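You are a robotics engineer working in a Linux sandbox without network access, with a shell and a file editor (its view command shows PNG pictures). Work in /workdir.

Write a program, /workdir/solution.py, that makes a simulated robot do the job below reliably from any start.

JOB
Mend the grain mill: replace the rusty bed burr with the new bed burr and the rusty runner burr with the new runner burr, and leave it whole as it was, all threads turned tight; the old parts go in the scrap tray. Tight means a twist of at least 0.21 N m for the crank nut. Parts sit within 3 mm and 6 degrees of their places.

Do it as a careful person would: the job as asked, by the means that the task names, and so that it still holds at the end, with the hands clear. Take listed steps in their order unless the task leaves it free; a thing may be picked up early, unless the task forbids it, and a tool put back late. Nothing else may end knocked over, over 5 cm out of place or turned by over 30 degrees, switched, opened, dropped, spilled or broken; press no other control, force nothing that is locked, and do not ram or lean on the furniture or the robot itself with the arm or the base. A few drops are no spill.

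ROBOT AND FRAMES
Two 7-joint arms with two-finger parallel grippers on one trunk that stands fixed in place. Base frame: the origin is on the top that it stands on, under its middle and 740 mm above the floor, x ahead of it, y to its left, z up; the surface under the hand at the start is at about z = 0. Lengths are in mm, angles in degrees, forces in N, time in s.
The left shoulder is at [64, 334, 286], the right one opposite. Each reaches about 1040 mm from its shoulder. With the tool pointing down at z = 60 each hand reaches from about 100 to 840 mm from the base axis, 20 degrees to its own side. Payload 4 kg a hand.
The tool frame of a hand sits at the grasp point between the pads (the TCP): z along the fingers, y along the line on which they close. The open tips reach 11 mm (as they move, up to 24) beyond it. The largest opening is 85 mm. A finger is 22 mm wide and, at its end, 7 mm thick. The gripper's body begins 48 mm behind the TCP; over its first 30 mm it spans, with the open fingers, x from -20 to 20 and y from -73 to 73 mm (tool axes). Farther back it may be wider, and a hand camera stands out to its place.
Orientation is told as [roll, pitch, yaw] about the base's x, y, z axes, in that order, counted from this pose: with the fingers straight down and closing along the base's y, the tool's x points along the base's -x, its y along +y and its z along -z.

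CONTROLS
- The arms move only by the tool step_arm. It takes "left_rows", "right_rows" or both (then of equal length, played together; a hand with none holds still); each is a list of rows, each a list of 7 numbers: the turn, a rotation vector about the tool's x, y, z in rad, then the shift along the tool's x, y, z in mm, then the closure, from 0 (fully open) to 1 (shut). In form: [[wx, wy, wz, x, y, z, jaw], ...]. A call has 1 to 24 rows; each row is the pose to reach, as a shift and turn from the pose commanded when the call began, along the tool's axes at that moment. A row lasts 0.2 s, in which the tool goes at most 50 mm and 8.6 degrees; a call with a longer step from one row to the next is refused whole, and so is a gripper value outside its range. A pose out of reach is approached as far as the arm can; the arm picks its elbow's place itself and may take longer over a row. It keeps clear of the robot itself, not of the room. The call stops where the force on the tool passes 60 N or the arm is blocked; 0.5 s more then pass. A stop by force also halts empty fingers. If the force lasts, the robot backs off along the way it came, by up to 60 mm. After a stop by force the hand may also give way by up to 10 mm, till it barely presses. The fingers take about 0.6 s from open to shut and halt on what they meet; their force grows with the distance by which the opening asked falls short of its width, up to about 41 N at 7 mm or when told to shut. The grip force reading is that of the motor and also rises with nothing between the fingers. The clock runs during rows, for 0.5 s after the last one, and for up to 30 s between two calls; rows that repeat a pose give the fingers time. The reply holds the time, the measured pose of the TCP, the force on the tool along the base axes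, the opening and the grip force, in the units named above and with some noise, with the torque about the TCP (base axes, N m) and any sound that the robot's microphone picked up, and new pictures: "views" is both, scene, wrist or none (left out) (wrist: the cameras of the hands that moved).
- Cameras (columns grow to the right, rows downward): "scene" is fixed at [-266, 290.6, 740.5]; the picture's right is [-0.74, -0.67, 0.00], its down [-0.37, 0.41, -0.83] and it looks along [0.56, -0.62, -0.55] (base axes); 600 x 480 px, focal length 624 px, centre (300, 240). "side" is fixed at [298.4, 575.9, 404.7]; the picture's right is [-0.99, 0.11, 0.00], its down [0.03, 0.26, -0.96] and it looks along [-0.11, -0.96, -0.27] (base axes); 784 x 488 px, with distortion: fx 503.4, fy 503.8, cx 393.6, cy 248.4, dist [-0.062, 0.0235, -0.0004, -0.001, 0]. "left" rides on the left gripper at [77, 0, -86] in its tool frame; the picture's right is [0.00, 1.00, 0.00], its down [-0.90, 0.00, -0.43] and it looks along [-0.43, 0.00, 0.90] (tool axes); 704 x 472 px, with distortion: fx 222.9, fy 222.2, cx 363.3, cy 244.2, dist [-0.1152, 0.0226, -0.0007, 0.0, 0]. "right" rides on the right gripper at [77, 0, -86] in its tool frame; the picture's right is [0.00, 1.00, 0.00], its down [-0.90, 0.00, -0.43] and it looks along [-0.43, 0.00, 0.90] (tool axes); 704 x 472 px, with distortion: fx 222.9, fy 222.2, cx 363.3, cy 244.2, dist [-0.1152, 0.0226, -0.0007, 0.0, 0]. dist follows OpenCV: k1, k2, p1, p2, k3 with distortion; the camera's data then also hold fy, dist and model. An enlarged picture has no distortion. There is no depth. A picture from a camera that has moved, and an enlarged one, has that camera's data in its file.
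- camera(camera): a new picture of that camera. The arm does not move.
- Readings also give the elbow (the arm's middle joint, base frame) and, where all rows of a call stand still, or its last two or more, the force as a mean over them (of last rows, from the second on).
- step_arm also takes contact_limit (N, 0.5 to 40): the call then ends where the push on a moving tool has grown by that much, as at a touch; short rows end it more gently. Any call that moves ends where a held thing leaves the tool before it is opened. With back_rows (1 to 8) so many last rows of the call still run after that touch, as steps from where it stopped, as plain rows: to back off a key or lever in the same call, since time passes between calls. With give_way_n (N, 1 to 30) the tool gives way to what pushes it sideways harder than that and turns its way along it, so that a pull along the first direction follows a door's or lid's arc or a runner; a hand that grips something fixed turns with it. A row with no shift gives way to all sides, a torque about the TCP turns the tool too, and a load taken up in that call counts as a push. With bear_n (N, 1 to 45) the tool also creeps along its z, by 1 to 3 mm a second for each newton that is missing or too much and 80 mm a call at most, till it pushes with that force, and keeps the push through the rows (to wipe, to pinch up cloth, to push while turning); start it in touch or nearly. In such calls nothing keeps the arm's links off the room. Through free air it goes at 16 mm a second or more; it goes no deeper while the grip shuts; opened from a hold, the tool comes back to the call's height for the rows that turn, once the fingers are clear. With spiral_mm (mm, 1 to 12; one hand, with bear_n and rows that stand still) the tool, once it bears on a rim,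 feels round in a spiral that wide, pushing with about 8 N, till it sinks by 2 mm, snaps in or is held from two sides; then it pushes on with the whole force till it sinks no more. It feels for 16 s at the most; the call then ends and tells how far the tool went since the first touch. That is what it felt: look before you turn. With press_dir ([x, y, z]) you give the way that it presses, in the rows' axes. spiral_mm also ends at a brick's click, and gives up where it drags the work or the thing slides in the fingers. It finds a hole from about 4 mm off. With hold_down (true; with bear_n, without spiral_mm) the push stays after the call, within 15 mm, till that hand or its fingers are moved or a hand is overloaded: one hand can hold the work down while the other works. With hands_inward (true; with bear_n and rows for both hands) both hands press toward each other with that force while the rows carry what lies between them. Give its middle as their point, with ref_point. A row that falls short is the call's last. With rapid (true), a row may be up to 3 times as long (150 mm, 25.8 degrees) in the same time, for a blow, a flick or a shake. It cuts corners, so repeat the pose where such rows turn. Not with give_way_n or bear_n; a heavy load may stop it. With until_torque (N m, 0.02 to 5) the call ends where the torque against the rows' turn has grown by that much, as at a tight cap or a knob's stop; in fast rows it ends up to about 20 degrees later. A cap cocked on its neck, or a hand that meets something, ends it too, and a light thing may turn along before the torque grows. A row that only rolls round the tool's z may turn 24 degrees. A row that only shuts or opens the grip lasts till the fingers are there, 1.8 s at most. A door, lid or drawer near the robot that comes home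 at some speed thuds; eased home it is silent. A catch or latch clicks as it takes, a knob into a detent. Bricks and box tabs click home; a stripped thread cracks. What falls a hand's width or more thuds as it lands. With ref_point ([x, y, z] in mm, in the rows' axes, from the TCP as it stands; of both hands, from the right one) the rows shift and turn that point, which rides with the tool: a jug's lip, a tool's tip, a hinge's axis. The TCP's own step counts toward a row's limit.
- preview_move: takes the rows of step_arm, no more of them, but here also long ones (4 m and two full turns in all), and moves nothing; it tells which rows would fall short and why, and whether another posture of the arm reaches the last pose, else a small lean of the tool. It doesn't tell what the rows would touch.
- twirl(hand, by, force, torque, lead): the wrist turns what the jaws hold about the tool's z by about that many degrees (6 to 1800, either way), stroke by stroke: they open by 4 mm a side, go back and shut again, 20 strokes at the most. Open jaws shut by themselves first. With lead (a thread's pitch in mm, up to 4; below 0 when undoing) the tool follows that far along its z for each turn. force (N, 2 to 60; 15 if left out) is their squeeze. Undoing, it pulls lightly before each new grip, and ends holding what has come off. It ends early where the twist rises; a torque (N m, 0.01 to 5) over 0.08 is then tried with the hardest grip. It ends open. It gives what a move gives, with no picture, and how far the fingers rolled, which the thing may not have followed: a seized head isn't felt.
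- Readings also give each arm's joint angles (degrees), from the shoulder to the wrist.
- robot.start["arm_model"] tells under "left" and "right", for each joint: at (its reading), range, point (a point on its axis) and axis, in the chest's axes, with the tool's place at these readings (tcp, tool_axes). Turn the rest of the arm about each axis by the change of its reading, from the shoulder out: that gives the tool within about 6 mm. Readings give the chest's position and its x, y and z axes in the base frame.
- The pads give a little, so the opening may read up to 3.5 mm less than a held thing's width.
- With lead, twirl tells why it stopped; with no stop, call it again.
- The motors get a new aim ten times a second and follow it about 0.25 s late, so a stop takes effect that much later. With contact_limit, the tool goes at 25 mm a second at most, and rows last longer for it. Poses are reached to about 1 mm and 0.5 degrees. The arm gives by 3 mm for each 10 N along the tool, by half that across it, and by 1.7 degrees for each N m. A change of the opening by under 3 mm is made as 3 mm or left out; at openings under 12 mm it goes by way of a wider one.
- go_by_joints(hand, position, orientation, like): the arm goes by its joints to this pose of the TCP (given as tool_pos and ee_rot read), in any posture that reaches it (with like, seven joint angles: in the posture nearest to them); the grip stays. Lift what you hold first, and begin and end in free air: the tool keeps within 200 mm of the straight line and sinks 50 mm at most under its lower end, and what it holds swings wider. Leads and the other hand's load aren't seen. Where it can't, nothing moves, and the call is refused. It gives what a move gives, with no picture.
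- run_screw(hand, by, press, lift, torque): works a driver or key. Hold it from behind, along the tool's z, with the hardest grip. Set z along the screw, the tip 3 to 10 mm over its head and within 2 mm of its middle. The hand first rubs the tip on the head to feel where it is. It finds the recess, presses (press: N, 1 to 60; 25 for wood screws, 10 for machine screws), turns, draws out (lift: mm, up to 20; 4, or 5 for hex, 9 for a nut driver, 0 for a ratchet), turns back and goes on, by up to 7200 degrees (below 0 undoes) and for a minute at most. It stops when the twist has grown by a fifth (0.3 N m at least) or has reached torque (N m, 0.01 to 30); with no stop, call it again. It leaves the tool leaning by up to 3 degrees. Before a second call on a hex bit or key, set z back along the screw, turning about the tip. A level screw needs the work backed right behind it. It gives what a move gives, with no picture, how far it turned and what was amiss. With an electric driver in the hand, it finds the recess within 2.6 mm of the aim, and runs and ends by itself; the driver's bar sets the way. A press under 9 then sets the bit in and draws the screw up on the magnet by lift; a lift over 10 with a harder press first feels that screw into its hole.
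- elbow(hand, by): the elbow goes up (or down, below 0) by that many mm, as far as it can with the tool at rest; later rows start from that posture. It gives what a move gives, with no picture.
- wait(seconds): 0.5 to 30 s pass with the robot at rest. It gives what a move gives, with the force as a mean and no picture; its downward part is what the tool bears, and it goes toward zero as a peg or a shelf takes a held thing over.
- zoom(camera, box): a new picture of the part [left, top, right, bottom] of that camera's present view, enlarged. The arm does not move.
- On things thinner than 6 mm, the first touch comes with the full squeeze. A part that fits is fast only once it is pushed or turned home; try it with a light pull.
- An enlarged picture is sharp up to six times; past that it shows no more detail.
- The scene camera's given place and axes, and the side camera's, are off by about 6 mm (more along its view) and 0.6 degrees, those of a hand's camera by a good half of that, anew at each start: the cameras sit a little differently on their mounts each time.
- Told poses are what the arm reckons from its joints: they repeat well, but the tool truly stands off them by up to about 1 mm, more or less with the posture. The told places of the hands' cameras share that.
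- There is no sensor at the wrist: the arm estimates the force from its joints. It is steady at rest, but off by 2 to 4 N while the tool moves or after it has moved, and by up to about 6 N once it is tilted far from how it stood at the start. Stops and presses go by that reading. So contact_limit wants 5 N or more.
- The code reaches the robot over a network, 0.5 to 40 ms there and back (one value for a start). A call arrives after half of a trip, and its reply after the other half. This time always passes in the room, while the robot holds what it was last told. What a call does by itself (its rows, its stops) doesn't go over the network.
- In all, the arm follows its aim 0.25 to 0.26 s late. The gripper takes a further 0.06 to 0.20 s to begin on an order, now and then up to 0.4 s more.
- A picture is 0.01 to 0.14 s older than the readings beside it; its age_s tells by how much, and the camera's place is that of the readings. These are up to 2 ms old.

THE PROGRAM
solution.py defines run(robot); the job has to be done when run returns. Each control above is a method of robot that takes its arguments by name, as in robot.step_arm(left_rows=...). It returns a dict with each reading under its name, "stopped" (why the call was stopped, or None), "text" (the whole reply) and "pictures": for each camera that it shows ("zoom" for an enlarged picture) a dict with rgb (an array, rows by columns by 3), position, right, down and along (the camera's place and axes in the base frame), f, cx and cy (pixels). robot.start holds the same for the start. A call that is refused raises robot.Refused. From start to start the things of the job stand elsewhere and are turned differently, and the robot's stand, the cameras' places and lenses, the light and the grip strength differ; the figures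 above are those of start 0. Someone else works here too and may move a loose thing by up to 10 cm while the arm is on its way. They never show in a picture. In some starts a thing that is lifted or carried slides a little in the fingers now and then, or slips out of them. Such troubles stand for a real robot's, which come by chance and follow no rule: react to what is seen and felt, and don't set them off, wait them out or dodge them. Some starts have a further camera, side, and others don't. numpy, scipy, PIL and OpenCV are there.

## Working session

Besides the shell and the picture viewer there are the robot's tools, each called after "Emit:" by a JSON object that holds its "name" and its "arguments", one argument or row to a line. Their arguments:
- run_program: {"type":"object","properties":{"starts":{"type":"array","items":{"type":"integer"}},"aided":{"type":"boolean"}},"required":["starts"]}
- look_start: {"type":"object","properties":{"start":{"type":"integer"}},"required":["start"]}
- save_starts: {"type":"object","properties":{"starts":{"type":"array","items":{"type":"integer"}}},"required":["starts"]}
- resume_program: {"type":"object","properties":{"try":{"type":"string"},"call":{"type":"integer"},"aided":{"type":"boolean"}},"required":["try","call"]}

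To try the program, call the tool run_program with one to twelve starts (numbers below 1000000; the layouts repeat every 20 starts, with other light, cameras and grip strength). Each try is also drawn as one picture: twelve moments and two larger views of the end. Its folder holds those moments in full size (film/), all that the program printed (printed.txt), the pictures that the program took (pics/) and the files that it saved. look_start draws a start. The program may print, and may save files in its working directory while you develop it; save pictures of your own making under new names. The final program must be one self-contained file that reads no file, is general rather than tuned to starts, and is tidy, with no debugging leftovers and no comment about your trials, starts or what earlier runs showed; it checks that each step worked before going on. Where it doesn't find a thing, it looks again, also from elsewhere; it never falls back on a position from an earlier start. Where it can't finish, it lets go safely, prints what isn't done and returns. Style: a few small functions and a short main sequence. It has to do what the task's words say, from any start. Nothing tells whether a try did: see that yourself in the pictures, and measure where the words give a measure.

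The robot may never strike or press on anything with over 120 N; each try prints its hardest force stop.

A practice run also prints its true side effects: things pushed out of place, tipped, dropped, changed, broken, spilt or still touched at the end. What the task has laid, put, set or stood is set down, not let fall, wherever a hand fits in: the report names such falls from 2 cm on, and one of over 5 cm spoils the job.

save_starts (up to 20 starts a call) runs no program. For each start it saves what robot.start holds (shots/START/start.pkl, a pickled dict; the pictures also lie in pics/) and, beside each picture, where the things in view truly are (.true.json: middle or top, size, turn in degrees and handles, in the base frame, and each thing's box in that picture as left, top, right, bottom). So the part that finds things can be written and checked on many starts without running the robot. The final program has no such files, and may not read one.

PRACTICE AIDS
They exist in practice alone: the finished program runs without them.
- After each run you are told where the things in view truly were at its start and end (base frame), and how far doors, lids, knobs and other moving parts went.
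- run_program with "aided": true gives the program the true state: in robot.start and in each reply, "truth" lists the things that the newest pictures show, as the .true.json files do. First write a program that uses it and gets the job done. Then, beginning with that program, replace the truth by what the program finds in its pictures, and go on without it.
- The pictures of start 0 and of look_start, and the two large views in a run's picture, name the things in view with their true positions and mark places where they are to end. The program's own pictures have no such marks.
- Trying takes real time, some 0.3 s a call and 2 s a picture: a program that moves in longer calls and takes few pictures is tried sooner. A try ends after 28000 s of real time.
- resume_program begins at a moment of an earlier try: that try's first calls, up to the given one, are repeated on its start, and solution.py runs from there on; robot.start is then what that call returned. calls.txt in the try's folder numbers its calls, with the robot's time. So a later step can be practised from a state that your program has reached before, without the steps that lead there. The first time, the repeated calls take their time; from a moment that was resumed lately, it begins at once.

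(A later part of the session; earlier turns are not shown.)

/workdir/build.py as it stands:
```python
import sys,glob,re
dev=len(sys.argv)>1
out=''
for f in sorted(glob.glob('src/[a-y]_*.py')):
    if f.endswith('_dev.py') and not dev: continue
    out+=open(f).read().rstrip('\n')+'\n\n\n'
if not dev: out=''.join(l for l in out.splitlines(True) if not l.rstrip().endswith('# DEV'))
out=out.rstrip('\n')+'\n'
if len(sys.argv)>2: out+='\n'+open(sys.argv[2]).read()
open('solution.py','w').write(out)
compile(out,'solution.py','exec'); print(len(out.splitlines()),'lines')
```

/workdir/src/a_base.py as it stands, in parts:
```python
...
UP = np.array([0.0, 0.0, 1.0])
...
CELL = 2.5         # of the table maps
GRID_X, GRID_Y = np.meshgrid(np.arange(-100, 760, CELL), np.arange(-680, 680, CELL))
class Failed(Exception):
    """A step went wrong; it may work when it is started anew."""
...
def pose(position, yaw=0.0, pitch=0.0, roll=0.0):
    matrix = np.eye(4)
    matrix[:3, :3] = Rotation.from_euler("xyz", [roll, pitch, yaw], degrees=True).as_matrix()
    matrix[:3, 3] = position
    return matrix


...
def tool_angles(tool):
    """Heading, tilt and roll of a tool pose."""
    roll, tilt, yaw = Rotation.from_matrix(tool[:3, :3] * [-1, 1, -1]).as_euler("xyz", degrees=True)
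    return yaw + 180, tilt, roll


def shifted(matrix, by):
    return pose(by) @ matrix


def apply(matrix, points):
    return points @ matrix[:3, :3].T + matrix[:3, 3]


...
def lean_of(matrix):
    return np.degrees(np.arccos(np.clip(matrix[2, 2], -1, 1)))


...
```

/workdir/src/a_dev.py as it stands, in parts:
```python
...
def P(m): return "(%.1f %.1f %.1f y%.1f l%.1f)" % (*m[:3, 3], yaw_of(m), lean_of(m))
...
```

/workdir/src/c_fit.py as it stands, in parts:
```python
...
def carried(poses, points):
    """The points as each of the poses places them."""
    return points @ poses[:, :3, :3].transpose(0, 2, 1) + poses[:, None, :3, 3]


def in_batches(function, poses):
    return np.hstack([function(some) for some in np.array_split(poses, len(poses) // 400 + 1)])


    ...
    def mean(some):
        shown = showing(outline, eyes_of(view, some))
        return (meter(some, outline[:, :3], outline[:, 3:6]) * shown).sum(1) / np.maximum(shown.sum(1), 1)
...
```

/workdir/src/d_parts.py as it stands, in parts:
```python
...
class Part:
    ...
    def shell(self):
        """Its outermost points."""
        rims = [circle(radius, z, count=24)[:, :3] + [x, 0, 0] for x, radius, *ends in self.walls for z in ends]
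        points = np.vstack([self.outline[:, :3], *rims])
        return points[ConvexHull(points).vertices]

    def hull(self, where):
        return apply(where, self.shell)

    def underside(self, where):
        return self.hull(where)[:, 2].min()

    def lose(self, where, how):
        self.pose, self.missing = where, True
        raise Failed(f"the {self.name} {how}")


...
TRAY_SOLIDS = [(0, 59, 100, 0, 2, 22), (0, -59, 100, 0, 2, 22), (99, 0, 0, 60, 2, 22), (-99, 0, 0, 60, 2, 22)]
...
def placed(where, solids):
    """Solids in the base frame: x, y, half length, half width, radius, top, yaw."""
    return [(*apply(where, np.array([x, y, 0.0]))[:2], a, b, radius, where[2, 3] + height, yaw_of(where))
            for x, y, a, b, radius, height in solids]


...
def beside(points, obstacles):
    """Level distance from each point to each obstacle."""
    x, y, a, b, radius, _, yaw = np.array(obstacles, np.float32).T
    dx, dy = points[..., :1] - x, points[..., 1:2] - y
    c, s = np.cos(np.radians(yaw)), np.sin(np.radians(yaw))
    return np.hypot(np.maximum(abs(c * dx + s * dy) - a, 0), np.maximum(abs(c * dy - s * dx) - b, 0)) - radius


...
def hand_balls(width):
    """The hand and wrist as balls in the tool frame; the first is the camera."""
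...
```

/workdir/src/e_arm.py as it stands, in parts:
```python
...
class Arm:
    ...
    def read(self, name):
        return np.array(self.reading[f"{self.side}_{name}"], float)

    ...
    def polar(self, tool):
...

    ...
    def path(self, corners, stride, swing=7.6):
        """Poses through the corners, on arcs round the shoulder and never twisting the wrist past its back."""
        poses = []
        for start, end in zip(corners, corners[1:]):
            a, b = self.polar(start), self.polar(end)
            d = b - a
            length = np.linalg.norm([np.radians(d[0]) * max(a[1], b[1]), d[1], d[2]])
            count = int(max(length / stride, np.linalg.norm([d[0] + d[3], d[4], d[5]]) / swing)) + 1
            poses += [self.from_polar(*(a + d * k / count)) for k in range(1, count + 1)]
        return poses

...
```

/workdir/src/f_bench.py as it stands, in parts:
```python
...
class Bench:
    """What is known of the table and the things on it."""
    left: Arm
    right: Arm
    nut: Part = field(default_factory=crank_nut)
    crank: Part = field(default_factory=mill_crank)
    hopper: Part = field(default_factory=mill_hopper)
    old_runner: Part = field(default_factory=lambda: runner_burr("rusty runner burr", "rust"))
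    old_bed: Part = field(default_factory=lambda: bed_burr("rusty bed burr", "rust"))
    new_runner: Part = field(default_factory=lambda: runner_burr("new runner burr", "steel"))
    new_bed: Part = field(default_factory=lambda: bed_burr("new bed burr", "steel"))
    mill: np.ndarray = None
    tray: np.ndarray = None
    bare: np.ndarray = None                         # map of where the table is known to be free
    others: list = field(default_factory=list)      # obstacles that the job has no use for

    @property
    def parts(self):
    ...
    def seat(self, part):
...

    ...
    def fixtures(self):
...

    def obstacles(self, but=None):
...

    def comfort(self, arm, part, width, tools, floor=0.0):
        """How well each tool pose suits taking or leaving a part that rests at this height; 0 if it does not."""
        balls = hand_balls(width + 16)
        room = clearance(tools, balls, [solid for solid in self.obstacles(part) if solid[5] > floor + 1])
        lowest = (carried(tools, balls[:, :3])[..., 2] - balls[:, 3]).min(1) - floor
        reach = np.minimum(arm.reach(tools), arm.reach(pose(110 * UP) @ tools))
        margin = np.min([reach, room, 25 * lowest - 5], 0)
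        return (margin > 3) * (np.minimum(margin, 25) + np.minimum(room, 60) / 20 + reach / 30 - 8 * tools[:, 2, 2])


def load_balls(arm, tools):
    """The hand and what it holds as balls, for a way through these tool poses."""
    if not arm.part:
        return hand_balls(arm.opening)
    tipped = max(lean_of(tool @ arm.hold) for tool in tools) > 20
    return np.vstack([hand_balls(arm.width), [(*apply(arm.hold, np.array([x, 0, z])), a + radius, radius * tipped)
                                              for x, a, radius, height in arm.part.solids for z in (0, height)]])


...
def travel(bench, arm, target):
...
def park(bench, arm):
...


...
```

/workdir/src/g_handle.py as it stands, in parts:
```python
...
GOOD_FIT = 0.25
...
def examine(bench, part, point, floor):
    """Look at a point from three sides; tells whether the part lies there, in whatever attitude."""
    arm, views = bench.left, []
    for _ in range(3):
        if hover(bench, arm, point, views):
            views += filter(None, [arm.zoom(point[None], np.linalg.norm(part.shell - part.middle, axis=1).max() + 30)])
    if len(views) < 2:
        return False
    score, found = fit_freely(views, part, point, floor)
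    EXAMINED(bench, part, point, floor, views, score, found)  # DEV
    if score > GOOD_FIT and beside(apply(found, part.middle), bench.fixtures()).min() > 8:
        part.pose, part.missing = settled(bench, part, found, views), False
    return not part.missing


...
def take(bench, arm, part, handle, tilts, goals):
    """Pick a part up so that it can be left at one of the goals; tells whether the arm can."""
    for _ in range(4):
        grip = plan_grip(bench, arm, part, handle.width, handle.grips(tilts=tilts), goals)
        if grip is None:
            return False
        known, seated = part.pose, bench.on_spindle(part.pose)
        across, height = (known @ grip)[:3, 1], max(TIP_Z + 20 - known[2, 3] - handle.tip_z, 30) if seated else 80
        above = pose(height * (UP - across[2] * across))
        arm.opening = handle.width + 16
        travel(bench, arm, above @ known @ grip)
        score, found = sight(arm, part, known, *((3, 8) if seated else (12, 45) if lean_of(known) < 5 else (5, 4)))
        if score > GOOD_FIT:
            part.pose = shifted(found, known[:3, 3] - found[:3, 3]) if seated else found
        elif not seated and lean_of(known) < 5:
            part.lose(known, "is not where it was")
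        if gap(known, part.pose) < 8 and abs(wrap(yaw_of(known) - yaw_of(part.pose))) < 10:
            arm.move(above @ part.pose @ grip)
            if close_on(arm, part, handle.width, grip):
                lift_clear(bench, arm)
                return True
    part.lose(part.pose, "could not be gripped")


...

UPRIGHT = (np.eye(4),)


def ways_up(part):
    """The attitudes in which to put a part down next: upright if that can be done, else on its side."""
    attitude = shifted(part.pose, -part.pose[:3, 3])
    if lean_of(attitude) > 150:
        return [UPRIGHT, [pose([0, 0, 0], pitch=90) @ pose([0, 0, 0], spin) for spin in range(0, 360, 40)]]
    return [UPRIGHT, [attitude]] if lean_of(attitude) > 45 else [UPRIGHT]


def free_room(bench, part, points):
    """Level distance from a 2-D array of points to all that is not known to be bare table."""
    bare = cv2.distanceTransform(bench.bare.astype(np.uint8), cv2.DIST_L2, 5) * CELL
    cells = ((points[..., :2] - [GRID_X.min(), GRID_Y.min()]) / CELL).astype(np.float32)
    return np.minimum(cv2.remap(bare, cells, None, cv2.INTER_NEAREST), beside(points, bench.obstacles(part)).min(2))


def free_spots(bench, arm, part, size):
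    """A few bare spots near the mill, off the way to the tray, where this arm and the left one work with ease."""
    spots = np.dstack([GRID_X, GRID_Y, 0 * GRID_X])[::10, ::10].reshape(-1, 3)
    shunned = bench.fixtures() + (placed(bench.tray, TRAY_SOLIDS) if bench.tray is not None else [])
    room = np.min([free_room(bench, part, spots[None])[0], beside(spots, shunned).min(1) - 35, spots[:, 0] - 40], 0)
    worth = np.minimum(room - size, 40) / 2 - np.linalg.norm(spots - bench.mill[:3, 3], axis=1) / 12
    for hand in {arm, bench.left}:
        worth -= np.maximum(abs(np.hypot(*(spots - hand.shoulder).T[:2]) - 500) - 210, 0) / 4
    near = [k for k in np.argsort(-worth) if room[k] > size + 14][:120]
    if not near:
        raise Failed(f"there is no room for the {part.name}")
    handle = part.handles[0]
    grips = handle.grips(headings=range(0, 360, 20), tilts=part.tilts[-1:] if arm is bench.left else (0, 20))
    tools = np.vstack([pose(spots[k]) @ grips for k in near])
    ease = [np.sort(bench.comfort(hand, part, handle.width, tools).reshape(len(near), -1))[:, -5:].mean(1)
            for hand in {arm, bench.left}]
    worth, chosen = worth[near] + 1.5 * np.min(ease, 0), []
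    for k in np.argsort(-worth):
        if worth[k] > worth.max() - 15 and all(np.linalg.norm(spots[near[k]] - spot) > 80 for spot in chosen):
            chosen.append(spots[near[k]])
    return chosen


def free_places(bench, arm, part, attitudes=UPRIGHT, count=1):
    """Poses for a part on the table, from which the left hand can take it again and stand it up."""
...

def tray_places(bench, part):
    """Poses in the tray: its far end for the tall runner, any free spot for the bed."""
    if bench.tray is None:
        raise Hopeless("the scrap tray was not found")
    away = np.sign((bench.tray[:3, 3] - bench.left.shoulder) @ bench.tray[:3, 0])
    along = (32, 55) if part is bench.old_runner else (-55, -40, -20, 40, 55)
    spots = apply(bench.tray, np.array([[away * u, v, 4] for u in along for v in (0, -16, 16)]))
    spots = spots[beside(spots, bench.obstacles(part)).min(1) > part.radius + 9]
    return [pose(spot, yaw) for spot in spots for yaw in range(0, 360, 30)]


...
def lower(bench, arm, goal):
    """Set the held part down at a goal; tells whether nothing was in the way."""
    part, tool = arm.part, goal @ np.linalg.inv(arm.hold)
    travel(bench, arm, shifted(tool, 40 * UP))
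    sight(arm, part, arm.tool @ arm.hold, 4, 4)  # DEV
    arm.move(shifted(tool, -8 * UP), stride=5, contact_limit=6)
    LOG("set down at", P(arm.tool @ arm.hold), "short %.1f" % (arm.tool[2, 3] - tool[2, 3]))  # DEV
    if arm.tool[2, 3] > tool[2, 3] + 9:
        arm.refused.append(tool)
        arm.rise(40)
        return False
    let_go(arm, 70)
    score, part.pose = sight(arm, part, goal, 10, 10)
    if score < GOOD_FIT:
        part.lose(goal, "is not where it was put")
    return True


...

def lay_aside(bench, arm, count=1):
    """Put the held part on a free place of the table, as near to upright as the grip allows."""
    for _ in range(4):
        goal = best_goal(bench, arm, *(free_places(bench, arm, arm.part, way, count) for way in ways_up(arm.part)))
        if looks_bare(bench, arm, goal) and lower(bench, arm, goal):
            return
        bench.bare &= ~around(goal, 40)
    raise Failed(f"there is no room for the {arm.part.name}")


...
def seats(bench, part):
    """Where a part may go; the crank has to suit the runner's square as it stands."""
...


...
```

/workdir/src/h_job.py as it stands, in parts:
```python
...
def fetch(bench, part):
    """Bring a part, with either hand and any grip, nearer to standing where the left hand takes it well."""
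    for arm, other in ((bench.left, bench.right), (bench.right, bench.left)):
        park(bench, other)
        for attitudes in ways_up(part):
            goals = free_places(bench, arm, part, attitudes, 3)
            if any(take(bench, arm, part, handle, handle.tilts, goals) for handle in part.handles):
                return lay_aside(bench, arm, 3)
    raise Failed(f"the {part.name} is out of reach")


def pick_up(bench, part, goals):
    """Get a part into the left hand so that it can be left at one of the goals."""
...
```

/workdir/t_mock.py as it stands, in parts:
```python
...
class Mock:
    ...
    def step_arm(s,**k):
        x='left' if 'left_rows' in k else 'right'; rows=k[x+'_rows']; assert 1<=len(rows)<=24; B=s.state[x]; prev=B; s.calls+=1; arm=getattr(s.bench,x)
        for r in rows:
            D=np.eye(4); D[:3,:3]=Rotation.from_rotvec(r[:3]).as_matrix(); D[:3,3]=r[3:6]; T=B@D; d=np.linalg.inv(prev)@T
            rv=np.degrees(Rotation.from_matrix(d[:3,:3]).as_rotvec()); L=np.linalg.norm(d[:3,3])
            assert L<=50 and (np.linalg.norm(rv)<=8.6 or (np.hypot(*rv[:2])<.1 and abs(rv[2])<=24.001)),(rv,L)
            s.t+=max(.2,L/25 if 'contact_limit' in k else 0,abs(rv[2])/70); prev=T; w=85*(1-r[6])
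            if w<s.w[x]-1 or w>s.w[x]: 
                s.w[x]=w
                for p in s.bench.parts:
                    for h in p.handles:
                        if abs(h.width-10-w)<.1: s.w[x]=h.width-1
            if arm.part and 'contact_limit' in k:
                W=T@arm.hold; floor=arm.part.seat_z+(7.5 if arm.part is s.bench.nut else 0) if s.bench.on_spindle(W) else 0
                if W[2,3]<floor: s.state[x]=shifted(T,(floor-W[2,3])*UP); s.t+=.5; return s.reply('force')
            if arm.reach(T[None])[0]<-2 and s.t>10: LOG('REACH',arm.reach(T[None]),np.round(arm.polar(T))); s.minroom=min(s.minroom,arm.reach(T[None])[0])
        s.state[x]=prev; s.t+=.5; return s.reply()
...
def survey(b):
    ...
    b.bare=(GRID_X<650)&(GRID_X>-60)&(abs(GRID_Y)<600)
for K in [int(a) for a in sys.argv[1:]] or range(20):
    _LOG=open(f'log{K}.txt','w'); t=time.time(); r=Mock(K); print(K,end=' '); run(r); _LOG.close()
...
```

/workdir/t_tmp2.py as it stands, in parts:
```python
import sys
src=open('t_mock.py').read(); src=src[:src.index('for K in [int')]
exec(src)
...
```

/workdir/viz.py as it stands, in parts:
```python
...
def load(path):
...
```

```bash
cd /workdir; cat > t_mc.py <<'E'
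# Monte Carlo of planning after a drop: python3 t_mc.py seed count [kinds]
import sys,copy,random
src=open('t_mock.py').read(); src=src[:src.index('for K in [int')]
src=src.replace("if W[2,3]<floor: s.state[x]=shifted(T,(floor-W[2,3])*UP)","if arm.part.underside(W)<floor: s.state[x]=shifted(T,(floor-arm.part.underside(W))*UP)")
exec(src)
rng=random.Random(int(sys.argv[1]))
KINDS={'runner112':('new_runner',dict(pitch=111)),'oldrunner':('old_runner',dict(pitch=111)),'hopper93':('hopper',dict(pitch=93)),'hopper103':('hopper',dict(pitch=103)),'crank82':('crank',None),'crank163':('crank',dict(pitch=17,roll=180)),'nut90':('nut',dict(pitch=90)),'nut180':('nut',dict(pitch=180)),'bed180':('new_bed',dict(pitch=180)),
 'bed0':('new_bed',{}),'nut0':('nut',{}),'crank0':('crank',{}),'hopper0':('hopper',{}),'runner0':('new_runner',{})}
def rest(part,R):
    h=ConvexHull(part.shell); n=h.equations[:,:3]; k=(R[:3,:3]@n.T)[2].argmin(); a=R[:3,:3]@n[k]; ax=np.cross(a,-UP); M=np.eye(4)
    if np.linalg.norm(ax)>1e-6: M[:3,:3]=Rotation.from_rotvec(ax/np.linalg.norm(ax)*np.arccos(-a[2])).as_matrix()
    return M@R
for it in range(int(sys.argv[2])):
  for kind in sys.argv[3:] or KINDS:
    K=rng.randrange(20); _LOG=open('mc%s.txt'%sys.argv[1],'w'); r=Mock(K); b=Bench(Arm(r,'left'),Arm(r,'right')); survey(b); name,ang=KINDS[kind]; part=getattr(b,name)
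    order=[b.nut,b.crank,b.hopper]; late=part in (b.new_bed,b.new_runner,b.old_runner) or rng.random()<.5
    for p in order:
        if p is part and not late: break
        p.pose=pose([0,0,0]); p.missing=True; p.pose=rng.choice(free_places(b,b.left,p)); p.missing=False
    if late:
        b.old_runner.pose=b.tray@pose([-40,0,2]); b.old_bed.pose=b.tray@pose([40,0,2]) if part is not b.old_runner else b.old_bed.pose
        for p in [b.new_bed,b.new_runner,b.hopper,b.crank,b.nut]:
            if p is part or part is b.old_runner: break
            p.pose=b.seat(p)
    a=part.pose[:3,3]*[1,1,0]; m=b.mill[:3,3]; part.missing=True
    while True:
        R=pose([0,0,0],rng.uniform(0,360))@rest(part,pose([0,0,0],**(ang if ang is not None else dict(roll=rng.choice([-82,82])))))@pose([0,0,0],rng.uniform(0,360)*(part is not b.crank))
        q=a+(m-a)*rng.random()+np.array([rng.gauss(0,70),rng.gauss(0,70),0]); W=shifted(R,q-part.underside(R)*UP)
        if beside(np.vstack([part.hull(W),apply(W,part.core)]),b.obstacles(part)).min()>1 and q[0]>-40: break
    part.pose,part.missing=W,False; near=beside(part.hull(W),b.obstacles(part)).min(); t=time.time(); r.t=11
    action=scrap if part is b.old_runner else take_off if not late else (lambda b,p:pick_up(b,p,seats(b,p)))
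    try: action(b,part); res='ok'
    except (Failed,Hopeless) as e: res='FAIL '+str(e)
    _LOG.close(); L=open('mc%s.txt'%sys.argv[1]).read().split('\n'); pl=[(l.split(),n.split()) for l,n in zip(L,L[1:]) if l.startswith('plan')]
    print(kind,'K',K,P(W),'mill',np.round(m[:2]),'near %.0f'%near,res,'|',' '.join('%s%s'%('R' if 'right' in w else '',n[1][:2] if n and n[0]=='try' else '-') for w,n in pl),'| room',min([float(l.split()[2]) for l in L if l.startswith('travel')],default=99),'reach',round(r.minroom),'%.0fs'%(time.time()-t),flush=True)
    if res!='ok': pickle.dump((b.mill,b.tray,b.others,[p.pose for p in b.parts],name,K),open('fail_%s_%s_%d.pkl'%(kind,sys.argv[1],it),'wb'))
E
(timeout 570 python3 t_mc.py 1 6 > tmp/mc1.txt 2>&1 & timeout 570 python3 t_mc.py 2 6 > tmp/mc2.txt 2>&1; wait); cat tmp/mc1.txt tmp/mc2.txt | sort -s -k1,1 | cut -c1-170 | sed 's/mill \[[^]]*\]//' | grep -v "ok | [0-9 .]* | room 20.0 reach 99"; cat tmp/mc1.txt tmp/mc2.txt | wc -l
```

```text
                                                                                    ~~~~~~~^^^^^^^^^^^^^^^^
         ~~~~~~^^^^^^^^
    action=scrap if part is b.old_runner else take_off if not late else (lambda b,p:pick_up(b,p,seats(b,p)))
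    try: action(b,part); res='ok'
  File "/workdir/t_mc.py", line 32, in <module>
  File "/workdir/t_mc.py", line 31, in <lambda>
  File "<string>", line 1487, in pick_up
  File "<string>", line 1476, in fetch
  File "<string>", line 1476, in <genexpr>
  File "<string>", line 1126, in take
  File "<string>", line 813, in travel
  File "<string>", line 640, in move
  File "<string>", line 614, in step
  File "<string>", line 596, in call
  File "<string>", line 29, in step_arm
AssertionError: (array([ 6.27173328,  1.39244639, -5.77562301]), np.float64(3.39320911482785))
Traceback (most recent call last):
bed0 K 6 (13.5 -79.0 0.0 y-128.4 l0.0)  near 3 FAIL the new bed burr is out of reach |  | room 20.0 reach 99 1s
bed180 K 9 (159.6 145.5 12.0 y101.3 l180.0)  near 18 ok | R- R20 25 21 | room 7.0 reach -3 33s
bed180 K 1 (137.9 44.7 12.0 y158.3 l180.0)  near 40 ok | - 34 30 21 | room 20.0 reach 99 15s
bed180 K 17 (117.3 -135.0 12.0 y-88.6 l180.0)  near 14 ok | - 23 20 23 | room 20.0 reach 99 30s
bed180 K 6 (65.8 -227.6 12.0 y-93.9 l180.0)  near 24 FAIL the new bed burr is out of reach | - - R- R- | room 20.0 reach 99 7s
bed180 K 13 (100.7 142.4 12.0 y149.5 l180.0)  near 83 FAIL the new bed burr cannot be taken as it must | - 33 - - 50 - - 51 - - 51 | room 20.0 reach 99 14
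bed180 K 16 (161.7 337.5 12.0 y-53.2 l180.0)  near 23 FAIL the new bed burr cannot be taken as it must | - 34 - - 50 - - 50 - - 50 | room 20.0 reach 99 24
crank0 K 14 (191.9 -157.3 0.0 y-84.2 l0.0)  near 8 ok |  | room 99 reach 99 0s
crank0 K 0 (135.5 -309.9 0.0 y-29.9 l0.0)  near 6 ok |  | room 99 reach 99 0s
crank0 K 9 (195.8 -201.8 0.0 y-130.5 l0.0)  near 27 ok |  | room 99 reach 99 0s
crank0 K 2 (275.4 -295.8 0.0 y-45.4 l0.0)  near 1 ok |  | room 99 reach 99 0s
crank163 K 3 (145.9 -25.0 38.0 y91.2 l180.0)  near 61 FAIL the crank is out of reach |  | room 20.0 reach 99 10s
crank163 K 0 (102.5 -65.2 38.0 y103.0 l180.0)  near 2 FAIL the crank is out of reach |  | room 20.0 reach 99 9s
crank163 K 6 (335.0 222.8 38.0 y3.2 l180.0)  near 16 FAIL the crank is out of reach |  | room 20.0 reach 99 9s
crank163 K 0 (235.1 -284.7 38.0 y-130.0 l180.0)  near 8 FAIL the crank is out of reach |  | room 20.0 reach 99 10s
crank163 K 12 (207.1 54.1 38.0 y36.8 l180.0)  near 89 FAIL the crank is out of reach |  | room 20.0 reach 99 5s
crank163 K 7 (156.5 -25.5 38.0 y-8.5 l180.0)  near 1 FAIL the crank is out of reach |  | room 20.0 reach 99 12s
crank82 K 10 (123.2 -55.8 14.8 y80.6 l81.5)  near 28 FAIL the crank cannot be taken as it must | - 38 - 50 - 50 - 50 | room 20.0 reach 99 7s
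crank82 K 10 (351.8 -162.1 14.8 y61.9 l81.5)  near 14 ok | - 45 21 | room 20.0 reach 99 6s
crank82 K 1 (194.6 -133.8 14.8 y143.0 l81.5)  near 2 FAIL the crank is out of reach |  | room 20.0 reach 99 2s
crank82 K 14 (409.6 165.2 14.8 y169.5 l81.5)  near 60 ok | - 48 20 36 | room 20.0 reach 99 4s
hopper0 K 12 (341.8 -270.4 0.0 y89.0 l0.0)  near 10 ok |  | room 99 reach 99 0s
hopper0 K 9 (288.9 -227.9 0.0 y-158.6 l0.0)  near 2 ok |  | room 99 reach 99 0s
hopper0 K 5 (323.2 -115.4 0.0 y-76.5 l0.0)  near 14 ok |  | room 99 reach 99 0s
hopper103 K 12 (321.2 -257.7 43.1 y129.4 l101.4)  near 4 FAIL the hopper does not stand on the table | - 24 - 52 - 52 - 52 | room 20.0 reach 99 11s
hopper103 K 17 (181.9 -262.6 43.2 y-60.8 l101.4)  near 14 FAIL the hopper is out of reach |  | room 20.0 reach 99 2s
hopper103 K 14 (213.4 -166.5 43.2 y177.4 l101.4)  near 13 ok | 20 | room 14.0 reach -2 8s
hopper93 K 17 (73.5 -129.3 38.9 y157.5 l94.3)  near 3 ok | - 29 43 | room 20.0 reach 99 9s
hopper93 K 11 (380.2 -55.7 38.8 y-11.7 l94.3)  near 4 ok | - 28 19 | room 20.0 reach 99 4s
hopper93 K 15 (84.0 -185.3 38.9 y11.9 l94.3)  near 38 ok | - 49 21 32 | room 20.0 reach 99 4s
hopper93 K 3 (387.0 -63.4 38.8 y114.3 l94.3)  near 5 ok | - 31 19 34 | room 20.0 reach 99 4s
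hopper93 K 15 (89.6 -134.2 38.9 y32.6 l94.3)  near 19 ok | - 43 44 | room 20.0 reach 99 7s
hopper93 K 5 (132.7 2.9 38.9 y162.1 l94.3)  near 25 ok | - 50 17 34 | room 20.0 reach 99 3s
nut0 K 9 (180.6 -231.2 0.0 y28.5 l0.0)  near 39 ok |  | room 99 reach 99 0s
nut0 K 13 (208.1 -225.0 0.0 y-26.6 l0.0)  near 29 ok |  | room 99 reach 99 0s
nut180 K 12 (238.0 -21.1 15.0 y-5.2 l180.0)  near 14 FAIL the crank nut cannot be taken as it must | - - R- R21 - - 51 - - 51 - - 51 | room 20.0 reach 9
nut180 K 4 (134.8 -298.1 15.0 y-75.2 l180.0)  near 17 FAIL the crank nut is out of reach | - - R- R- | room 20.0 reach 99 20s
nut180 K 1 (161.7 -127.2 15.0 y111.3 l180.0)  near 34 FAIL the crank nut cannot be taken as it must | - - R- R20 - - 51 - - 51 - - 51 | room 20.0 reach 
nut180 K 17 (222.4 -252.2 15.0 y-92.2 l180.0)  near 16 FAIL the crank nut is out of reach | - - R- R- | room 20.0 reach 99 12s
nut180 K 15 (86.7 -206.2 15.0 y43.0 l180.0)  near 59 FAIL the crank nut does not stand on the table | - - R- R19 - - 52 - - 52 - - 52 | room 20.0 reach 
nut180 K 6 (103.1 55.1 15.0 y134.9 l180.0)  near 24 ok | - 21 24 43 | room 20.0 reach 99 26s
nut90 K 0 (213.7 -55.0 14.7 y130.1 l90.0)  near 24 FAIL the crank nut does not stand on the table | - - 29 - - 51 - - 51 - - 51 | room 20.0 reach 99 7s
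nut90 K 1 (154.9 -84.1 14.7 y-32.1 l90.0)  near 45 FAIL the crank nut does not stand on the table | - - 48 - - 51 - - 51 - - 51 | room 20.0 reach 99 8s
nut90 K 2 (286.6 -39.5 14.7 y176.9 l90.0)  near 60 FAIL the crank nut cannot be taken as it must | - - 42 - - 52 - - 52 - - 52 | room 20.0 reach 99 10s
nut90 K 12 (301.9 16.5 14.6 y-156.8 l90.0)  near 26 FAIL the crank nut does not stand on the table | - - 28 - - 50 - - 50 - - 50 | room 20.0 reach 99 9s
nut90 K 4 (138.9 9.8 14.6 y-105.8 l90.0)  near 47 FAIL the crank nut does not stand on the table | - - 41 - - 52 - - 52 - - 52 | room 20.0 reach 99 12s
oldrunner K 15 (258.0 -294.2 32.3 y177.3 l111.4)  near 14 ok | - - 50 17 27 | room 20.0 reach 99 15s
oldrunner K 14 (184.6 -266.9 31.4 y-34.2 l111.4)  near 10 ok | - - 34 19 49 | room 17.0 reach 99 20s
oldrunner K 7 (326.8 -240.6 33.3 y-42.6 l111.4)  near 11 ok | - - 48 24 23 | room 20.0 reach 99 8s
oldrunner K 8 (26.7 -170.1 32.2 y120.9 l111.4)  near 40 ok | - - 43 23 48 | room 20.0 reach 99 14s
oldrunner K 0 (276.0 -297.8 33.1 y110.1 l111.4)  near 9 ok | - 27 22 21 | room 15.0 reach 99 20s
oldrunner K 12 (228.0 -245.4 33.2 y-143.7 l111.4)  near 24 FAIL the rusty runner burr cannot be taken as it must | - - 46 21 - 51 - 51 | room 14.0 reach
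runner112 K 4 (248.9 106.1 33.2 y133.5 l111.4)  near 27 FAIL the new runner burr cannot be taken as it must | - - 22 - - 51 - - 51 - - 51 | room 20.0 re
runner112 K 1 (180.7 60.7 31.8 y-125.3 l111.4)  near 3 FAIL the new runner burr cannot be taken as it must | - - 28 - - 51 - - 51 - - 51 | room 20.0 rea
runner112 K 13 (378.6 26.9 33.0 y134.9 l111.4)  near 6 FAIL the new runner burr cannot be taken as it must | - - 45 - - 50 - - 50 - - 50 | room 20.0 reach
runner112 K 19 (238.8 77.4 33.4 y55.0 l111.4)  near 7 FAIL the new runner burr cannot be taken as it must | - 38 - - 50 - - 50 - - 50 | room 20.0 reach 99
runner112 K 1 (354.1 16.2 32.6 y162.8 l111.4)  near 3 FAIL the new runner burr cannot be taken as it must | - - 32 - - 50 - - 50 - - 50 | room 20.0 reac
runner112 K 17 (201.4 -22.9 33.3 y147.7 l111.4)  near 15 ok | - - 21 19 35 | room 20.0 reach 99 7s
runner112 K 12 (401.3 -27.0 33.3 y143.9 l111.4)  near 10 ok | - 34 22 35 | room 20.0 reach 99 9s
104
```

```bash
cd /workdir; python3 - <<'E'
def sub(f,a,b,n=1):
    s=open(f).read(); assert s.count(a)>=1,(f,a); open(f,'w').write(s.replace(a,b) if n==0 else s.replace(a,b,n))
sub('src/e_arm.py','np.linalg.norm([d[0] + d[3], d[4], d[5]]) / swing','np.hypot(abs(d[0] + d[3]) + abs(d[5]), d[4]) / swing')
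s=open('src/f_bench.py').read()
a=s.index('        balls = hand_balls(width + 16)\n        room = clearance'); b=s.index('def load_balls')
s=s[:a]+'''        balls, result = hand_balls(width + 16), np.zeros(len(tools))
        lowest = (tools[:, 2, :3] @ balls[:, :3].T + tools[:, 2, 3:] - balls[:, 3]).min(1) - floor
        fine = np.flatnonzero((lowest > 0.3) & (abs(tools[:, 2, 1]) < 0.42))
        reach = np.minimum(arm.reach(tools[fine]), arm.reach(pose(110 * UP) @ tools[fine]))
        fine, reach = fine[reach > 3], reach[reach > 3]
        solids = [solid for solid in self.obstacles(part) if solid[5] > floor + 1]
        room = in_batches(partial(clearance, balls=balls, obstacles=solids), tools[fine])
        margin = np.min([reach, room, 25 * lowest[fine] - 5], 0)
        result[fine] = (margin > 3) * (np.minimum(margin, 25) + np.minimum(room, 60) / 20 + reach / 30 - 8 * tools[fine, 2, 2])
        return result


'''+s[b:]
open('src/f_bench.py','w').write(s)

s=open('src/g_handle.py').read()
a=s.index('UPRIGHT = (np.eye(4),)'); b=s.index('def tray_places(')
s=s[:a]+'''UPRIGHT = (np.eye(4),)
NEAREST, NEARBY, ANYWHERE = 0, 15, 99   # by how much a spot may be worse than the best


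def ways_up(bench, part):
    """The attitudes in which to put a part down next: upright if that can be done, else on its side, else as it is."""
    spins = range(0, 360, 180 if part is bench.crank else 45)
    sides = [pose([0, 0, 0], roll=90) @ pose([0, 0, 0], spin) for spin in spins]
    same = [shifted(part.pose, -part.pose[:3, 3])]
    return [sides, same] if lean_of(part.pose) > 150 else [UPRIGHT, same] if lean_of(part.pose) > 45 else [UPRIGHT]


def free_room(bench, part, points):
    """Level distance from a 2-D array of points to all that is not known to be bare table."""
    bare = cv2.distanceTransform(bench.bare.astype(np.uint8), cv2.DIST_L2, 5) * CELL
    cells = ((points[..., :2] - [GRID_X.min(), GRID_Y.min()]) / CELL).astype(np.float32)
    return np.minimum(cv2.remap(bare, cells, None, cv2.INTER_NEAREST), beside(points, bench.obstacles(part)).min(2))


def free_spots(bench, arm, part, size, spread):
    """Bare spots near the mill, off the way to the tray, where this arm and the left one work with ease."""
    spots = np.dstack([GRID_X, GRID_Y, 0 * GRID_X])[::10, ::10].reshape(-1, 3)
    shunned = bench.fixtures() + (placed(bench.tray, TRAY_SOLIDS) if bench.tray is not None else [])
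    room = np.min([free_room(bench, part, spots[None])[0], beside(spots, shunned).min(1) - 35, spots[:, 0] - 40], 0)
    spots, room = spots[room > size + 14], room[room > size + 14]
    if not len(spots):
        raise Failed(f"there is no room for the {part.name}")
    grips = part.handles[0].grips(headings=range(0, 360, 20), tilts=part.tilts[-1:] if arm is bench.left else (0, 20))
    tools = np.vstack([pose(spot) @ grips for spot in spots])
    ease = [np.sort(bench.comfort(hand, part, part.handles[0].width, tools).reshape(len(spots), -1))[:, -5:].mean(1)
            for hand in {arm, bench.left}]
    worth = 1.5 * np.min(ease, 0) + np.minimum(room - size, 40) / 2 - np.linalg.norm(spots - bench.mill[:3, 3], axis=1) / 12
    chosen = []
    for k in np.argsort(-worth):
        if worth[k] >= worth.max() - spread and all(np.linalg.norm(spots[k] - spot) > 80 for spot in chosen):
            chosen.append(spots[k])
    return chosen[:14]


def next_grips(part, attitude):
    """The grips, each with its width, by which a part that lies so is mounted or else turned a quarter up."""
    if lean_of(attitude) < 45:
        return [(part.handles[0].width, part.handles[0].grips(tilts=part.tilts[-1:]))]
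    slant = 125 if lean_of(attitude) > 150 else 52
    found = [(handle.width, handle.grips()) for handle in part.handles]
    return [(width, grips[abs(np.degrees(np.arccos(-grips[:, 2, 2])) - slant) < 12]) for width, grips in found]


def free_places(bench, arm, part, attitudes=UPRIGHT, spread=NEAREST):
    """Poses for a part on the table, from which the left hand can take it again and go on with it."""
    size = 40 if lean_of(attitudes[0]) > 45 or part is bench.crank else part.radius
    turns = [pose([0, 0, 0], yaw) @ attitude for attitude in attitudes for yaw in range(0, 360, 20)]
    hulls = carried(np.array(turns), part.shell)
    offsets = (hulls.min(1) + hulls.max(1) * [1, 1, 0]) / [2, 2, 1]
    goals = np.array([shifted(turn, spot - offset) for spot in free_spots(bench, arm, part, size, spread)
                      for turn, offset in zip(turns, offsets)])
    ease = np.max([bench.comfort(bench.left, part, width, (goals[:, None] @ grips).reshape(-1, 4, 4)).reshape(len(goals), -1).max(1)
                   for width, grips in next_grips(part, attitudes[0]) if len(grips)], 0)
    ease -= 99 * (free_room(bench, part, carried(goals, part.shell[::2])).min(1) < 10)
    return list(goals[ease >= ease.max() - 10])


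'''+s[b:]
s=s.replace('def lay_aside(bench, arm, count=1):','def lay_aside(bench, arm, spread=NEAREST):').replace('way, count) for way in ways_up(arm.part))','way, spread) for way in ways_up(bench, arm.part))')
s=s.replace('''    part, tool = arm.part, goal @ np.linalg.inv(arm.hold)
    travel(bench, arm, shifted(tool, 40 * UP))
''','''    part, tool, tipped = arm.part, goal @ np.linalg.inv(arm.hold), lean_of(arm.part.pose) > 45
    travel(bench, arm, shifted(tool, 40 * UP))
''')
s=s.replace('''    if score < GOOD_FIT:
        part.lose(goal, "is not where it was put")
    return True
''','''    part.missing = tipped or score < GOOD_FIT
    if part.missing and not examine(bench, part, apply(goal, part.middle), 0):
        part.lose(goal, "is not where it was put")
    return True
''')
s=s.replace('''    arm, views = bench.left, []
    for _ in range(3):
''','''    arm, views = bench.left, []
    park(bench, bench.right)
    for _ in range(3):
''')
open('src/g_handle.py','w').write(s)
f='src/h_job.py'
sub(f,'''        for attitudes in ways_up(part):
            goals = free_places(bench, arm, part, attitudes, 3)
            if any(take(bench, arm, part, handle, handle.tilts, goals) for handle in part.handles):
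                return lay_aside(bench, arm, 3)
''','''        for attitudes in ways_up(bench, part):
            goals = free_places(bench, arm, part, attitudes, spread)
            if any(take(bench, arm, part, handle, handle.tilts, goals) for handle in part.handles):
                return lay_aside(bench, arm, spread)
''')
sub(f,'''    for arm, other in ((bench.left, bench.right), (bench.right, bench.left)):
        park(bench, other)
''','''    spreads = (ANYWHERE,) if lean_of(part.pose) > 45 else (NEARBY, ANYWHERE)
    for (arm, other), spread in product(((bench.left, bench.right), (bench.right, bench.left)), spreads):
        park(bench, other)
''')
sub(f,'lay_aside(bench, arm, 3)','lay_aside(bench, arm, ANYWHERE)')
sub(f,'''    for _ in range(4):
        park(bench, bench.right)''','''    for _ in range(7):
        park(bench, bench.right)''')
sub(f,'''    for _ in range(4):
        if lean_of(part.pose) < 5 and part.pose[2, 3] < 3:''','''    for _ in range(7):
        if lean_of(part.pose) < 5 and part.pose[2, 3] < 3:''')
sub('t_mc.py',"dict(pitch=17,roll=180)","dict(pitch=-17,roll=180)")
sub('t_mc.py',"rng=random","def examine(bench,part,point,floor):\n    park(bench,bench.right); R=shifted(part.pose,-part.pose[:3,3]); R=rest(part,R); part.pose=shifted(R,part.pose[:3,3]*[1,1,0]-part.underside(R)*UP); part.missing=False; return True\nrng=random")
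sub('t_mc.py',"'bed0':('new_bed',{}),'nut0':('nut',{}),'crank0':('crank',{}),'hopper0':('hopper',{}),","'bed0':('new_bed',{}),'nut0':('nut',{}),'crank0':('crank',{}),'hopper0':('hopper',{}),")
sub('t_mc.py',"or rng.random()<.5","or rng.random()<.5 or ang=={}")
E
python3 build.py dev; (timeout 570 python3 t_mc.py 1 6 > tmp/mc1.txt 2>&1 & timeout 570 python3 t_mc.py 2 6 > tmp/mc2.txt 2>&1; wait); cat > mcsum.sh <<'E'
cat tmp/mc1.txt tmp/mc2.txt | sort -s -k1,1 | sed 's/mill \[[^]]*\]//; s/the [a-z ]* \(is out\|cannot\|does not\)/\1/' | cut -c1-150 | grep -v "ok | [0-9R .-]* | room \(20.0\|1[0-9].0\|99\) reach 99"; cat tmp/mc1.txt tmp/mc2.txt | awk '{n[$1]++; ok[$1]+=/ ok \|/; t[$1]+=$NF} END {for (k in n) printf "%s %d/%d %.0fs; ", k, ok[k], n[k], t[k]/n[k]; print ""}'
E
sh mcsum.sh
```

```text
1611 lines
<string>:1209: RuntimeWarning: invalid value encountered in arccos
<string>:1209: RuntimeWarning: invalid value encountered in arccos
bed0 K 8 (87.6 83.6 0.0 y-126.6 l0.0)  near 5 ok | R41 19 | room 20.0 reach -12 9s
bed180 K 7 (267.5 133.7 12.0 y86.0 l180.0)  near 24 ok | 27 33 19 | room 9.0 reach 99 24s
bed180 K 6 (44.3 -187.5 12.0 y37.8 l180.0)  near 3 ok | 18 47 23 | room 20.0 reach -6 33s
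crank163 K 3 (145.9 -25.0 15.7 y91.6 l163.7)  near 61 FAIL cannot be taken as it must | - 23 - 48 - 48 - 48 - 48 - 48 - 48 | room 20.0 reach 99 16s
crank163 K 10 (263.1 -286.6 15.7 y-171.1 l163.7)  near 12 FAIL is out of reach |  | room 20.0 reach 99 2s
crank163 K 15 (288.8 -21.1 15.7 y39.6 l163.7)  near 14 FAIL does not stand on the table | - 26 - 49 - 49 - 49 - 49 - 49 - 49 | room 20.0 reach 99 16s
crank163 K 8 (204.3 149.8 15.7 y83.8 l163.7)  near 20 FAIL is out of reach |  | room 20.0 reach 99 2s
crank163 K 11 (143.2 -15.8 15.7 y-91.4 l163.7)  near 58 FAIL cannot be taken as it must | - 21 - 48 - 48 - 48 - 48 - 48 - 48 | room 20.0 reach 99 21s
crank163 K 0 (102.5 -65.2 15.7 y103.3 l163.7)  near 1 FAIL is out of reach |  | room 20.0 reach 99 2s
crank163 K 19 (447.7 -76.1 15.7 y-92.3 l163.7)  near 12 FAIL does not stand on the table | R- R31 - 46 - 49 - 49 - 49 - 49 - 49 | room 20.0 reach 99 1
crank163 K 17 (405.0 -136.8 15.7 y119.1 l163.7)  near 14 FAIL cannot be taken as it must | - 24 - 48 - 48 - 48 - 48 - 48 - 48 | room 20.0 reach 99 19s
crank163 K 1 (264.5 -2.7 15.7 y75.2 l163.7)  near 33 FAIL cannot be taken as it must | - 34 - 49 - 49 - 49 - 49 - 49 - 49 | room 20.0 reach 99 19s
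crank163 K 12 (190.5 -237.3 15.7 y7.5 l163.7)  near 5 FAIL is out of reach |  | room 20.0 reach 99 2s
crank82 K 16 (332.2 -95.1 14.8 y19.5 l81.5)  near 17 ok | - 37 21 | room 8.0 reach 99 18s
crank82 K 6 (270.8 264.9 14.8 y-111.9 l81.5)  near 12 FAIL cannot be taken as it must | - 21 - 52 - 52 - 52 - 52 - 52 - 52 | room 20.0 reach 99 11s
hopper103 K 12 (321.2 -257.7 43.1 y129.4 l101.4)  near 4 ok | - 24 20 | room 20.0 reach -10 9s
hopper103 K 17 (181.9 -262.6 43.2 y-60.8 l101.4)  near 14 FAIL is out of reach |  | room 20.0 reach 99 2s
hopper103 K 6 (231.9 -64.4 43.1 y-83.3 l101.4)  near 3 FAIL does not stand on the table | - 41 - 52 - 52 - 52 - 52 - 52 - 52 | room 20.0 reach 99 18s
hopper93 K 15 (140.5 -149.6 38.9 y118.7 l94.3)  near 5 FAIL cannot be taken as it must | - 51 - 52 - 52 - 52 - 52 - 52 - 52 | room 20.0 reach 99 20s
hopper93 K 13 (134.1 -189.8 38.9 y179.2 l94.3)  near 7 ok | - 30 20 | room 8.0 reach 99 15s
nut180 K 5 (140.0 -281.1 15.0 y-170.1 l180.0)  near 6 FAIL is out of reach |  | room 20.0 reach 99 6s
nut90 K 16 (417.9 -80.6 14.7 y-166.1 l90.0)  near 36 FAIL does not stand on the table | - - 50 - - 52 - - 52 - - 52 - - 52 - - 52 - - 52 | room 20.0 r
nut90 K 1 (154.9 -84.1 14.7 y-32.1 l90.0)  near 45 FAIL does not stand on the table | - - 49 - - 52 - - 52 - - 52 - - 52 - - 52 - - 52 | room 20.0 rea
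nut90 K 6 (98.5 20.9 14.7 y77.7 l90.0)  near 3 FAIL is out of reach |  | room 20.0 reach 99 2s
oldrunner K 5 (132.6 -429.1 32.1 y91.2 l111.4)  near 5 FAIL is out of reach |  | room 20.0 reach 99 2s
runner112 K 9 (135.9 254.1 33.1 y111.5 l111.4)  near 27 ok | 16 35 | room -2.0 reach 99 6s
hopper0 10/10 0s; bed180 10/10 20s; <string>:1209: 0/2 0s; crank163 0/10 12s; hopper103 9/11 7s; runner112 11/11 6s; nut180 9/10 15s; nut0 10/10 0s; crank82 10/11 6s; crank0 10/10 1s; oldrunner 10/11 11s; runner0 10/10 0s; bed0 10/10 3s; nut90 7/10 11s; hopper93 10/11 10s; 
```

```bash
cd /workdir; ls tmp/mock/fail_*; sed -i 's/np.degrees(np.arccos(-grips\[:, 2, 2\]))/np.degrees(np.arccos(np.clip(-grips[:, 2, 2], -1, 1)))/' src/g_handle.py; python3 build.py dev; cat > t_fail.py <<'E'
import sys
src=open('t_mock.py').read(); src=src[:src.index('for K in [int')]
exec(src)
for f in sys.argv[1:]:
    mill,tray,others,poses,name,K=pickle.load(open(f,'rb')); r=Mock(K); b=Bench(Arm(r,'left'),Arm(r,'right')); survey(b)
    for p,w in zip(b.parts,poses): p.pose=w
    part=getattr(b,name); arm=b.left; print('==',f,K,P(part.pose),np.round(arm.polar(part.pose)[:2]))
    way=ways_up(b,part)[0]; goals=np.array(free_places(b,arm,part,way,ANYWHERE)); print('spots',[tuple(np.round(arm.polar(pose(s))[:2]).astype(int).tolist()) for s in free_spots(b,arm,part,40,ANYWHERE)]); print('goal spots',sorted({tuple((np.round(arm.polar(g)[:2]/[5,20])*[5,20]).astype(int).tolist()) for g in goals}))
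    for h in part.handles:
        G=h.grips(); c=b.comfort(arm,part,h.width,part.pose@G,part.underside(part.pose)); seen=set()
        for k in np.argsort(-c):
            if c[k]<=0: break
            rel=round(tool_angles(G[k])[1]); 
            if rel in seen: continue
            seen.add(rel); lv=b.comfort(arm,part,h.width,goals@G[k]); print('  w',h.width,'rel',np.round(tool_angles(G[k])),'take %.0f'%c[k],np.round(arm.polar(part.pose@G[k])[2:]),'leave %.0f'%lv.max())
E
python3 t_fail.py $(cd tmp/mock; ls -t fail_nut90* | head -3) $(cd tmp/mock; ls -t fail_hopper93* | head -1) $(cd tmp/mock; ls -t fail_crank82* | head -1) 2>&1 | cut -c1-260
```

```text
tmp/mock/fail_bed0_2_3.pkl
tmp/mock/fail_bed180_2_2.pkl
tmp/mock/fail_bed180_2_3.pkl
tmp/mock/fail_bed180_2_4.pkl
tmp/mock/fail_crank163_1_0.pkl
tmp/mock/fail_crank163_1_1.pkl
tmp/mock/fail_crank163_1_2.pkl
tmp/mock/fail_crank163_1_3.pkl
tmp/mock/fail_crank163_1_4.pkl
tmp/mock/fail_crank163_2_0.pkl
tmp/mock/fail_crank163_2_1.pkl
tmp/mock/fail_crank163_2_2.pkl
tmp/mock/fail_crank163_2_3.pkl
tmp/mock/fail_crank163_2_4.pkl
tmp/mock/fail_crank82_1_0.pkl
tmp/mock/fail_crank82_2_3.pkl
tmp/mock/fail_crank82_2_5.pkl
tmp/mock/fail_hopper103_1_0.pkl
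tmp/mock/fail_hopper103_2_0.pkl
tmp/mock/fail_hopper103_2_5.pkl
tmp/mock/fail_hopper93_1_2.pkl
tmp/mock/fail_nut180_1_0.pkl
tmp/mock/fail_nut180_2_0.pkl
tmp/mock/fail_nut180_2_1.pkl
tmp/mock/fail_nut180_2_2.pkl
tmp/mock/fail_nut180_2_3.pkl
tmp/mock/fail_nut90_1_0.pkl
tmp/mock/fail_nut90_1_2.pkl
tmp/mock/fail_nut90_2_0.pkl
tmp/mock/fail_nut90_2_1.pkl
tmp/mock/fail_nut90_2_3.pkl
tmp/mock/fail_nut90_2_4.pkl
tmp/mock/fail_oldrunner_2_2.pkl
tmp/mock/fail_oldrunner_2_5.pkl
tmp/mock/fail_runner112_1_0.pkl
tmp/mock/fail_runner112_2_0.pkl
tmp/mock/fail_runner112_2_1.pkl
tmp/mock/fail_runner112_2_2.pkl
tmp/mock/fail_runner112_2_3.pkl
1611 lines
<sys>:0: UserWarning: Gimbal lock detected. Setting third angle to zero since it is not possible to uniquely determine all angles.
== fail_nut90_2_4.pkl 6 (98.5 20.9 14.7 y77.7 l90.0) [-83. 312.]
spots [(-58, 308), (-1, 390), (-1, 490), (13, 400), (10, 498), (26, 378), (21, 470), (39, 341), (-67, 228), (23, 558), (-65, 754), (-73, 141), (-59, 801), (-68, 846)]
goal spots [(-55, 340), (-35, 640), (-25, 600), (-10, 540), (-5, 360), (-5, 460), (5, 420), (5, 520), (15, 380), (15, 480), (20, 540), (25, 460), (30, 360)]
== fail_nut90_1_2.pkl 16 (205.3 -187.5 14.6 y-146.1 l90.0) [-74. 538.]
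spots [(-71, 433), (-75, 529), (-82, 465), (-70, 331), (-21, 310), (-77, 626), (7, 519), (-2, 290), (17, 304), (38, 306), (-61, 239), (-16, 223), (5, 166), (-76, 165)]
goal spots [(-90, 520), (-80, 460), (-80, 560), (-75, 640), (-70, 360), (-70, 440), (-70, 540), (-45, 540), (-20, 340), (5, 520), (15, 320), (40, 340)]
  w 29 rel [180. -90. -50.] take 38 [32. 19.  0.  3.] leave 0
  w 29 rel [310. -81. 180.] take 37 [31. 18. -9.  3.] leave 0
  w 29 rel [120. -72.  -0.] take 37 [30. 17. 18. -8.] leave 0
  w 29 rel [320. -63. 180.] take 33 [ 30.  12. -26.  14.] leave 0
  w 29 rel [180. -90. -60.] take 38 [31. 18. -0. -7.] leave 0
  w 29 rel [120. -81.   0.] take 37 [31. 17.  9. -8.] leave 0
  w 29 rel [120. -72.   0.] take 37 [31. 16. 18. -8.] leave 0
  w 29 rel [120. -63.   0.] take 32 [30. 15. 27. -8.] leave 0
== fail_nut90_2_0.pkl 1 (567.4 395.3 14.6 y87.9 l90.0) [  7. 512.]
spots [(-82, 489), (-58, 363), (-9, 522), (-44, 300), (7, 519), (17, 486), (31, 368), (27, 468), (23, 558), (30, 278), (-39, 213), (-58, 870), (-84, 815), (-68, 173)]
goal spots [(-80, 460), (-75, 380), (-75, 620), (-60, 360), (-50, 560), (-45, 340), (-45, 500), (-15, 500), (0, 520), (10, 500), (20, 440), (30, 360)]
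  w 29 rel [180.  90. -70.] take 38 [32. -9.  0. -3.] leave 0
  w 29 rel [250.  81.   0.] take 38 [31. -9. -9. -3.] leave 0
  w 29 rel [250.  72.  -0.] take 37 [ 30.  -8. -18.  -3.] leave 0
  w 29 rel [250.  63.   0.] take 26 [ 29.  -8. -27.  -3.] leave 0
  w 29 rel [180.  90. -60.] take 38 [ 31. -10.   0.   7.] leave 0
  w 29 rel [250.  81.  -0.] take 38 [31. -9. -9. -3.] leave 0
  w 29 rel [250.  72.  -0.] take 37 [ 31.  -8. -18.  -3.] leave 0
  w 29 rel [260.  63.  -0.] take 34 [ 30.  -3. -26. -14.] leave 0
== fail_hopper93_1_2.pkl 15 (516.3 335.7 38.8 y-61.6 l94.1) [  1. 456.]
spots [(-64, 317), (-85, 462), (-48, 283), (-10, 473), (2, 490), (15, 455), (35, 291), (24, 401), (21, 525), (-67, 228), (-44, 194), (53, 271), (-85, 788), (-74, 141)]
goal spots [(-85, 460), (-65, 320), (-50, 280), (-10, 480), (0, 500), (15, 460), (20, 520), (25, 400), (35, 300)]
  w 57 rel [180.  90.  30.] take 38 [47. 18. -4. -1.] leave 0
  w 57 rel [ 330.   81. -180.] take 38 [47. 18.  5. -2.] leave 0
  w 57 rel [ 340.   72. -180.] take 37 [ 47.  15.  13. -12.] leave 0
  w 57 rel [ 340.   63. -180.] take 36 [ 46.  13.  22. -12.] leave 0
== fail_crank82_2_5.pkl 6 (433.7 463.5 14.8 y-51.9 l81.5) [ 20. 397.]
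spots [(-1, 390), (-1, 490), (13, 400), (-66, 284), (10, 498), (26, 378), (21, 470), (39, 341), (-71, 196), (23, 558), (-65, 754), (-59, 801), (-68, 846), (-62, 888)]
goal spots [(-5, 360), (-5, 380), (-5, 460), (-5, 480), (0, 340), (0, 360), (0, 440), (0, 460), (5, 380), (5, 400), (5, 480), (5, 500), (10, 360), (10, 380), (10, 460), (15, 360), (15, 440), (15, 460), (15, 480), (15, 500), (20, 340), (20, 360), (20, 380), (20
  w 22 rel [180. -90. -80.] take 38 [29. 31. -8.  6.] leave 0
  w 22 rel [ 90. -81.  -0.] take 37 [30. 31.  0. -4.] leave 0
  w 22 rel [280. -72. 180.] take 37 [ 28.  29. -26.   6.] leave 0
  w 22 rel [270. -63. 180.] take 31 [ 26.  33. -35.  -5.] leave 0
```

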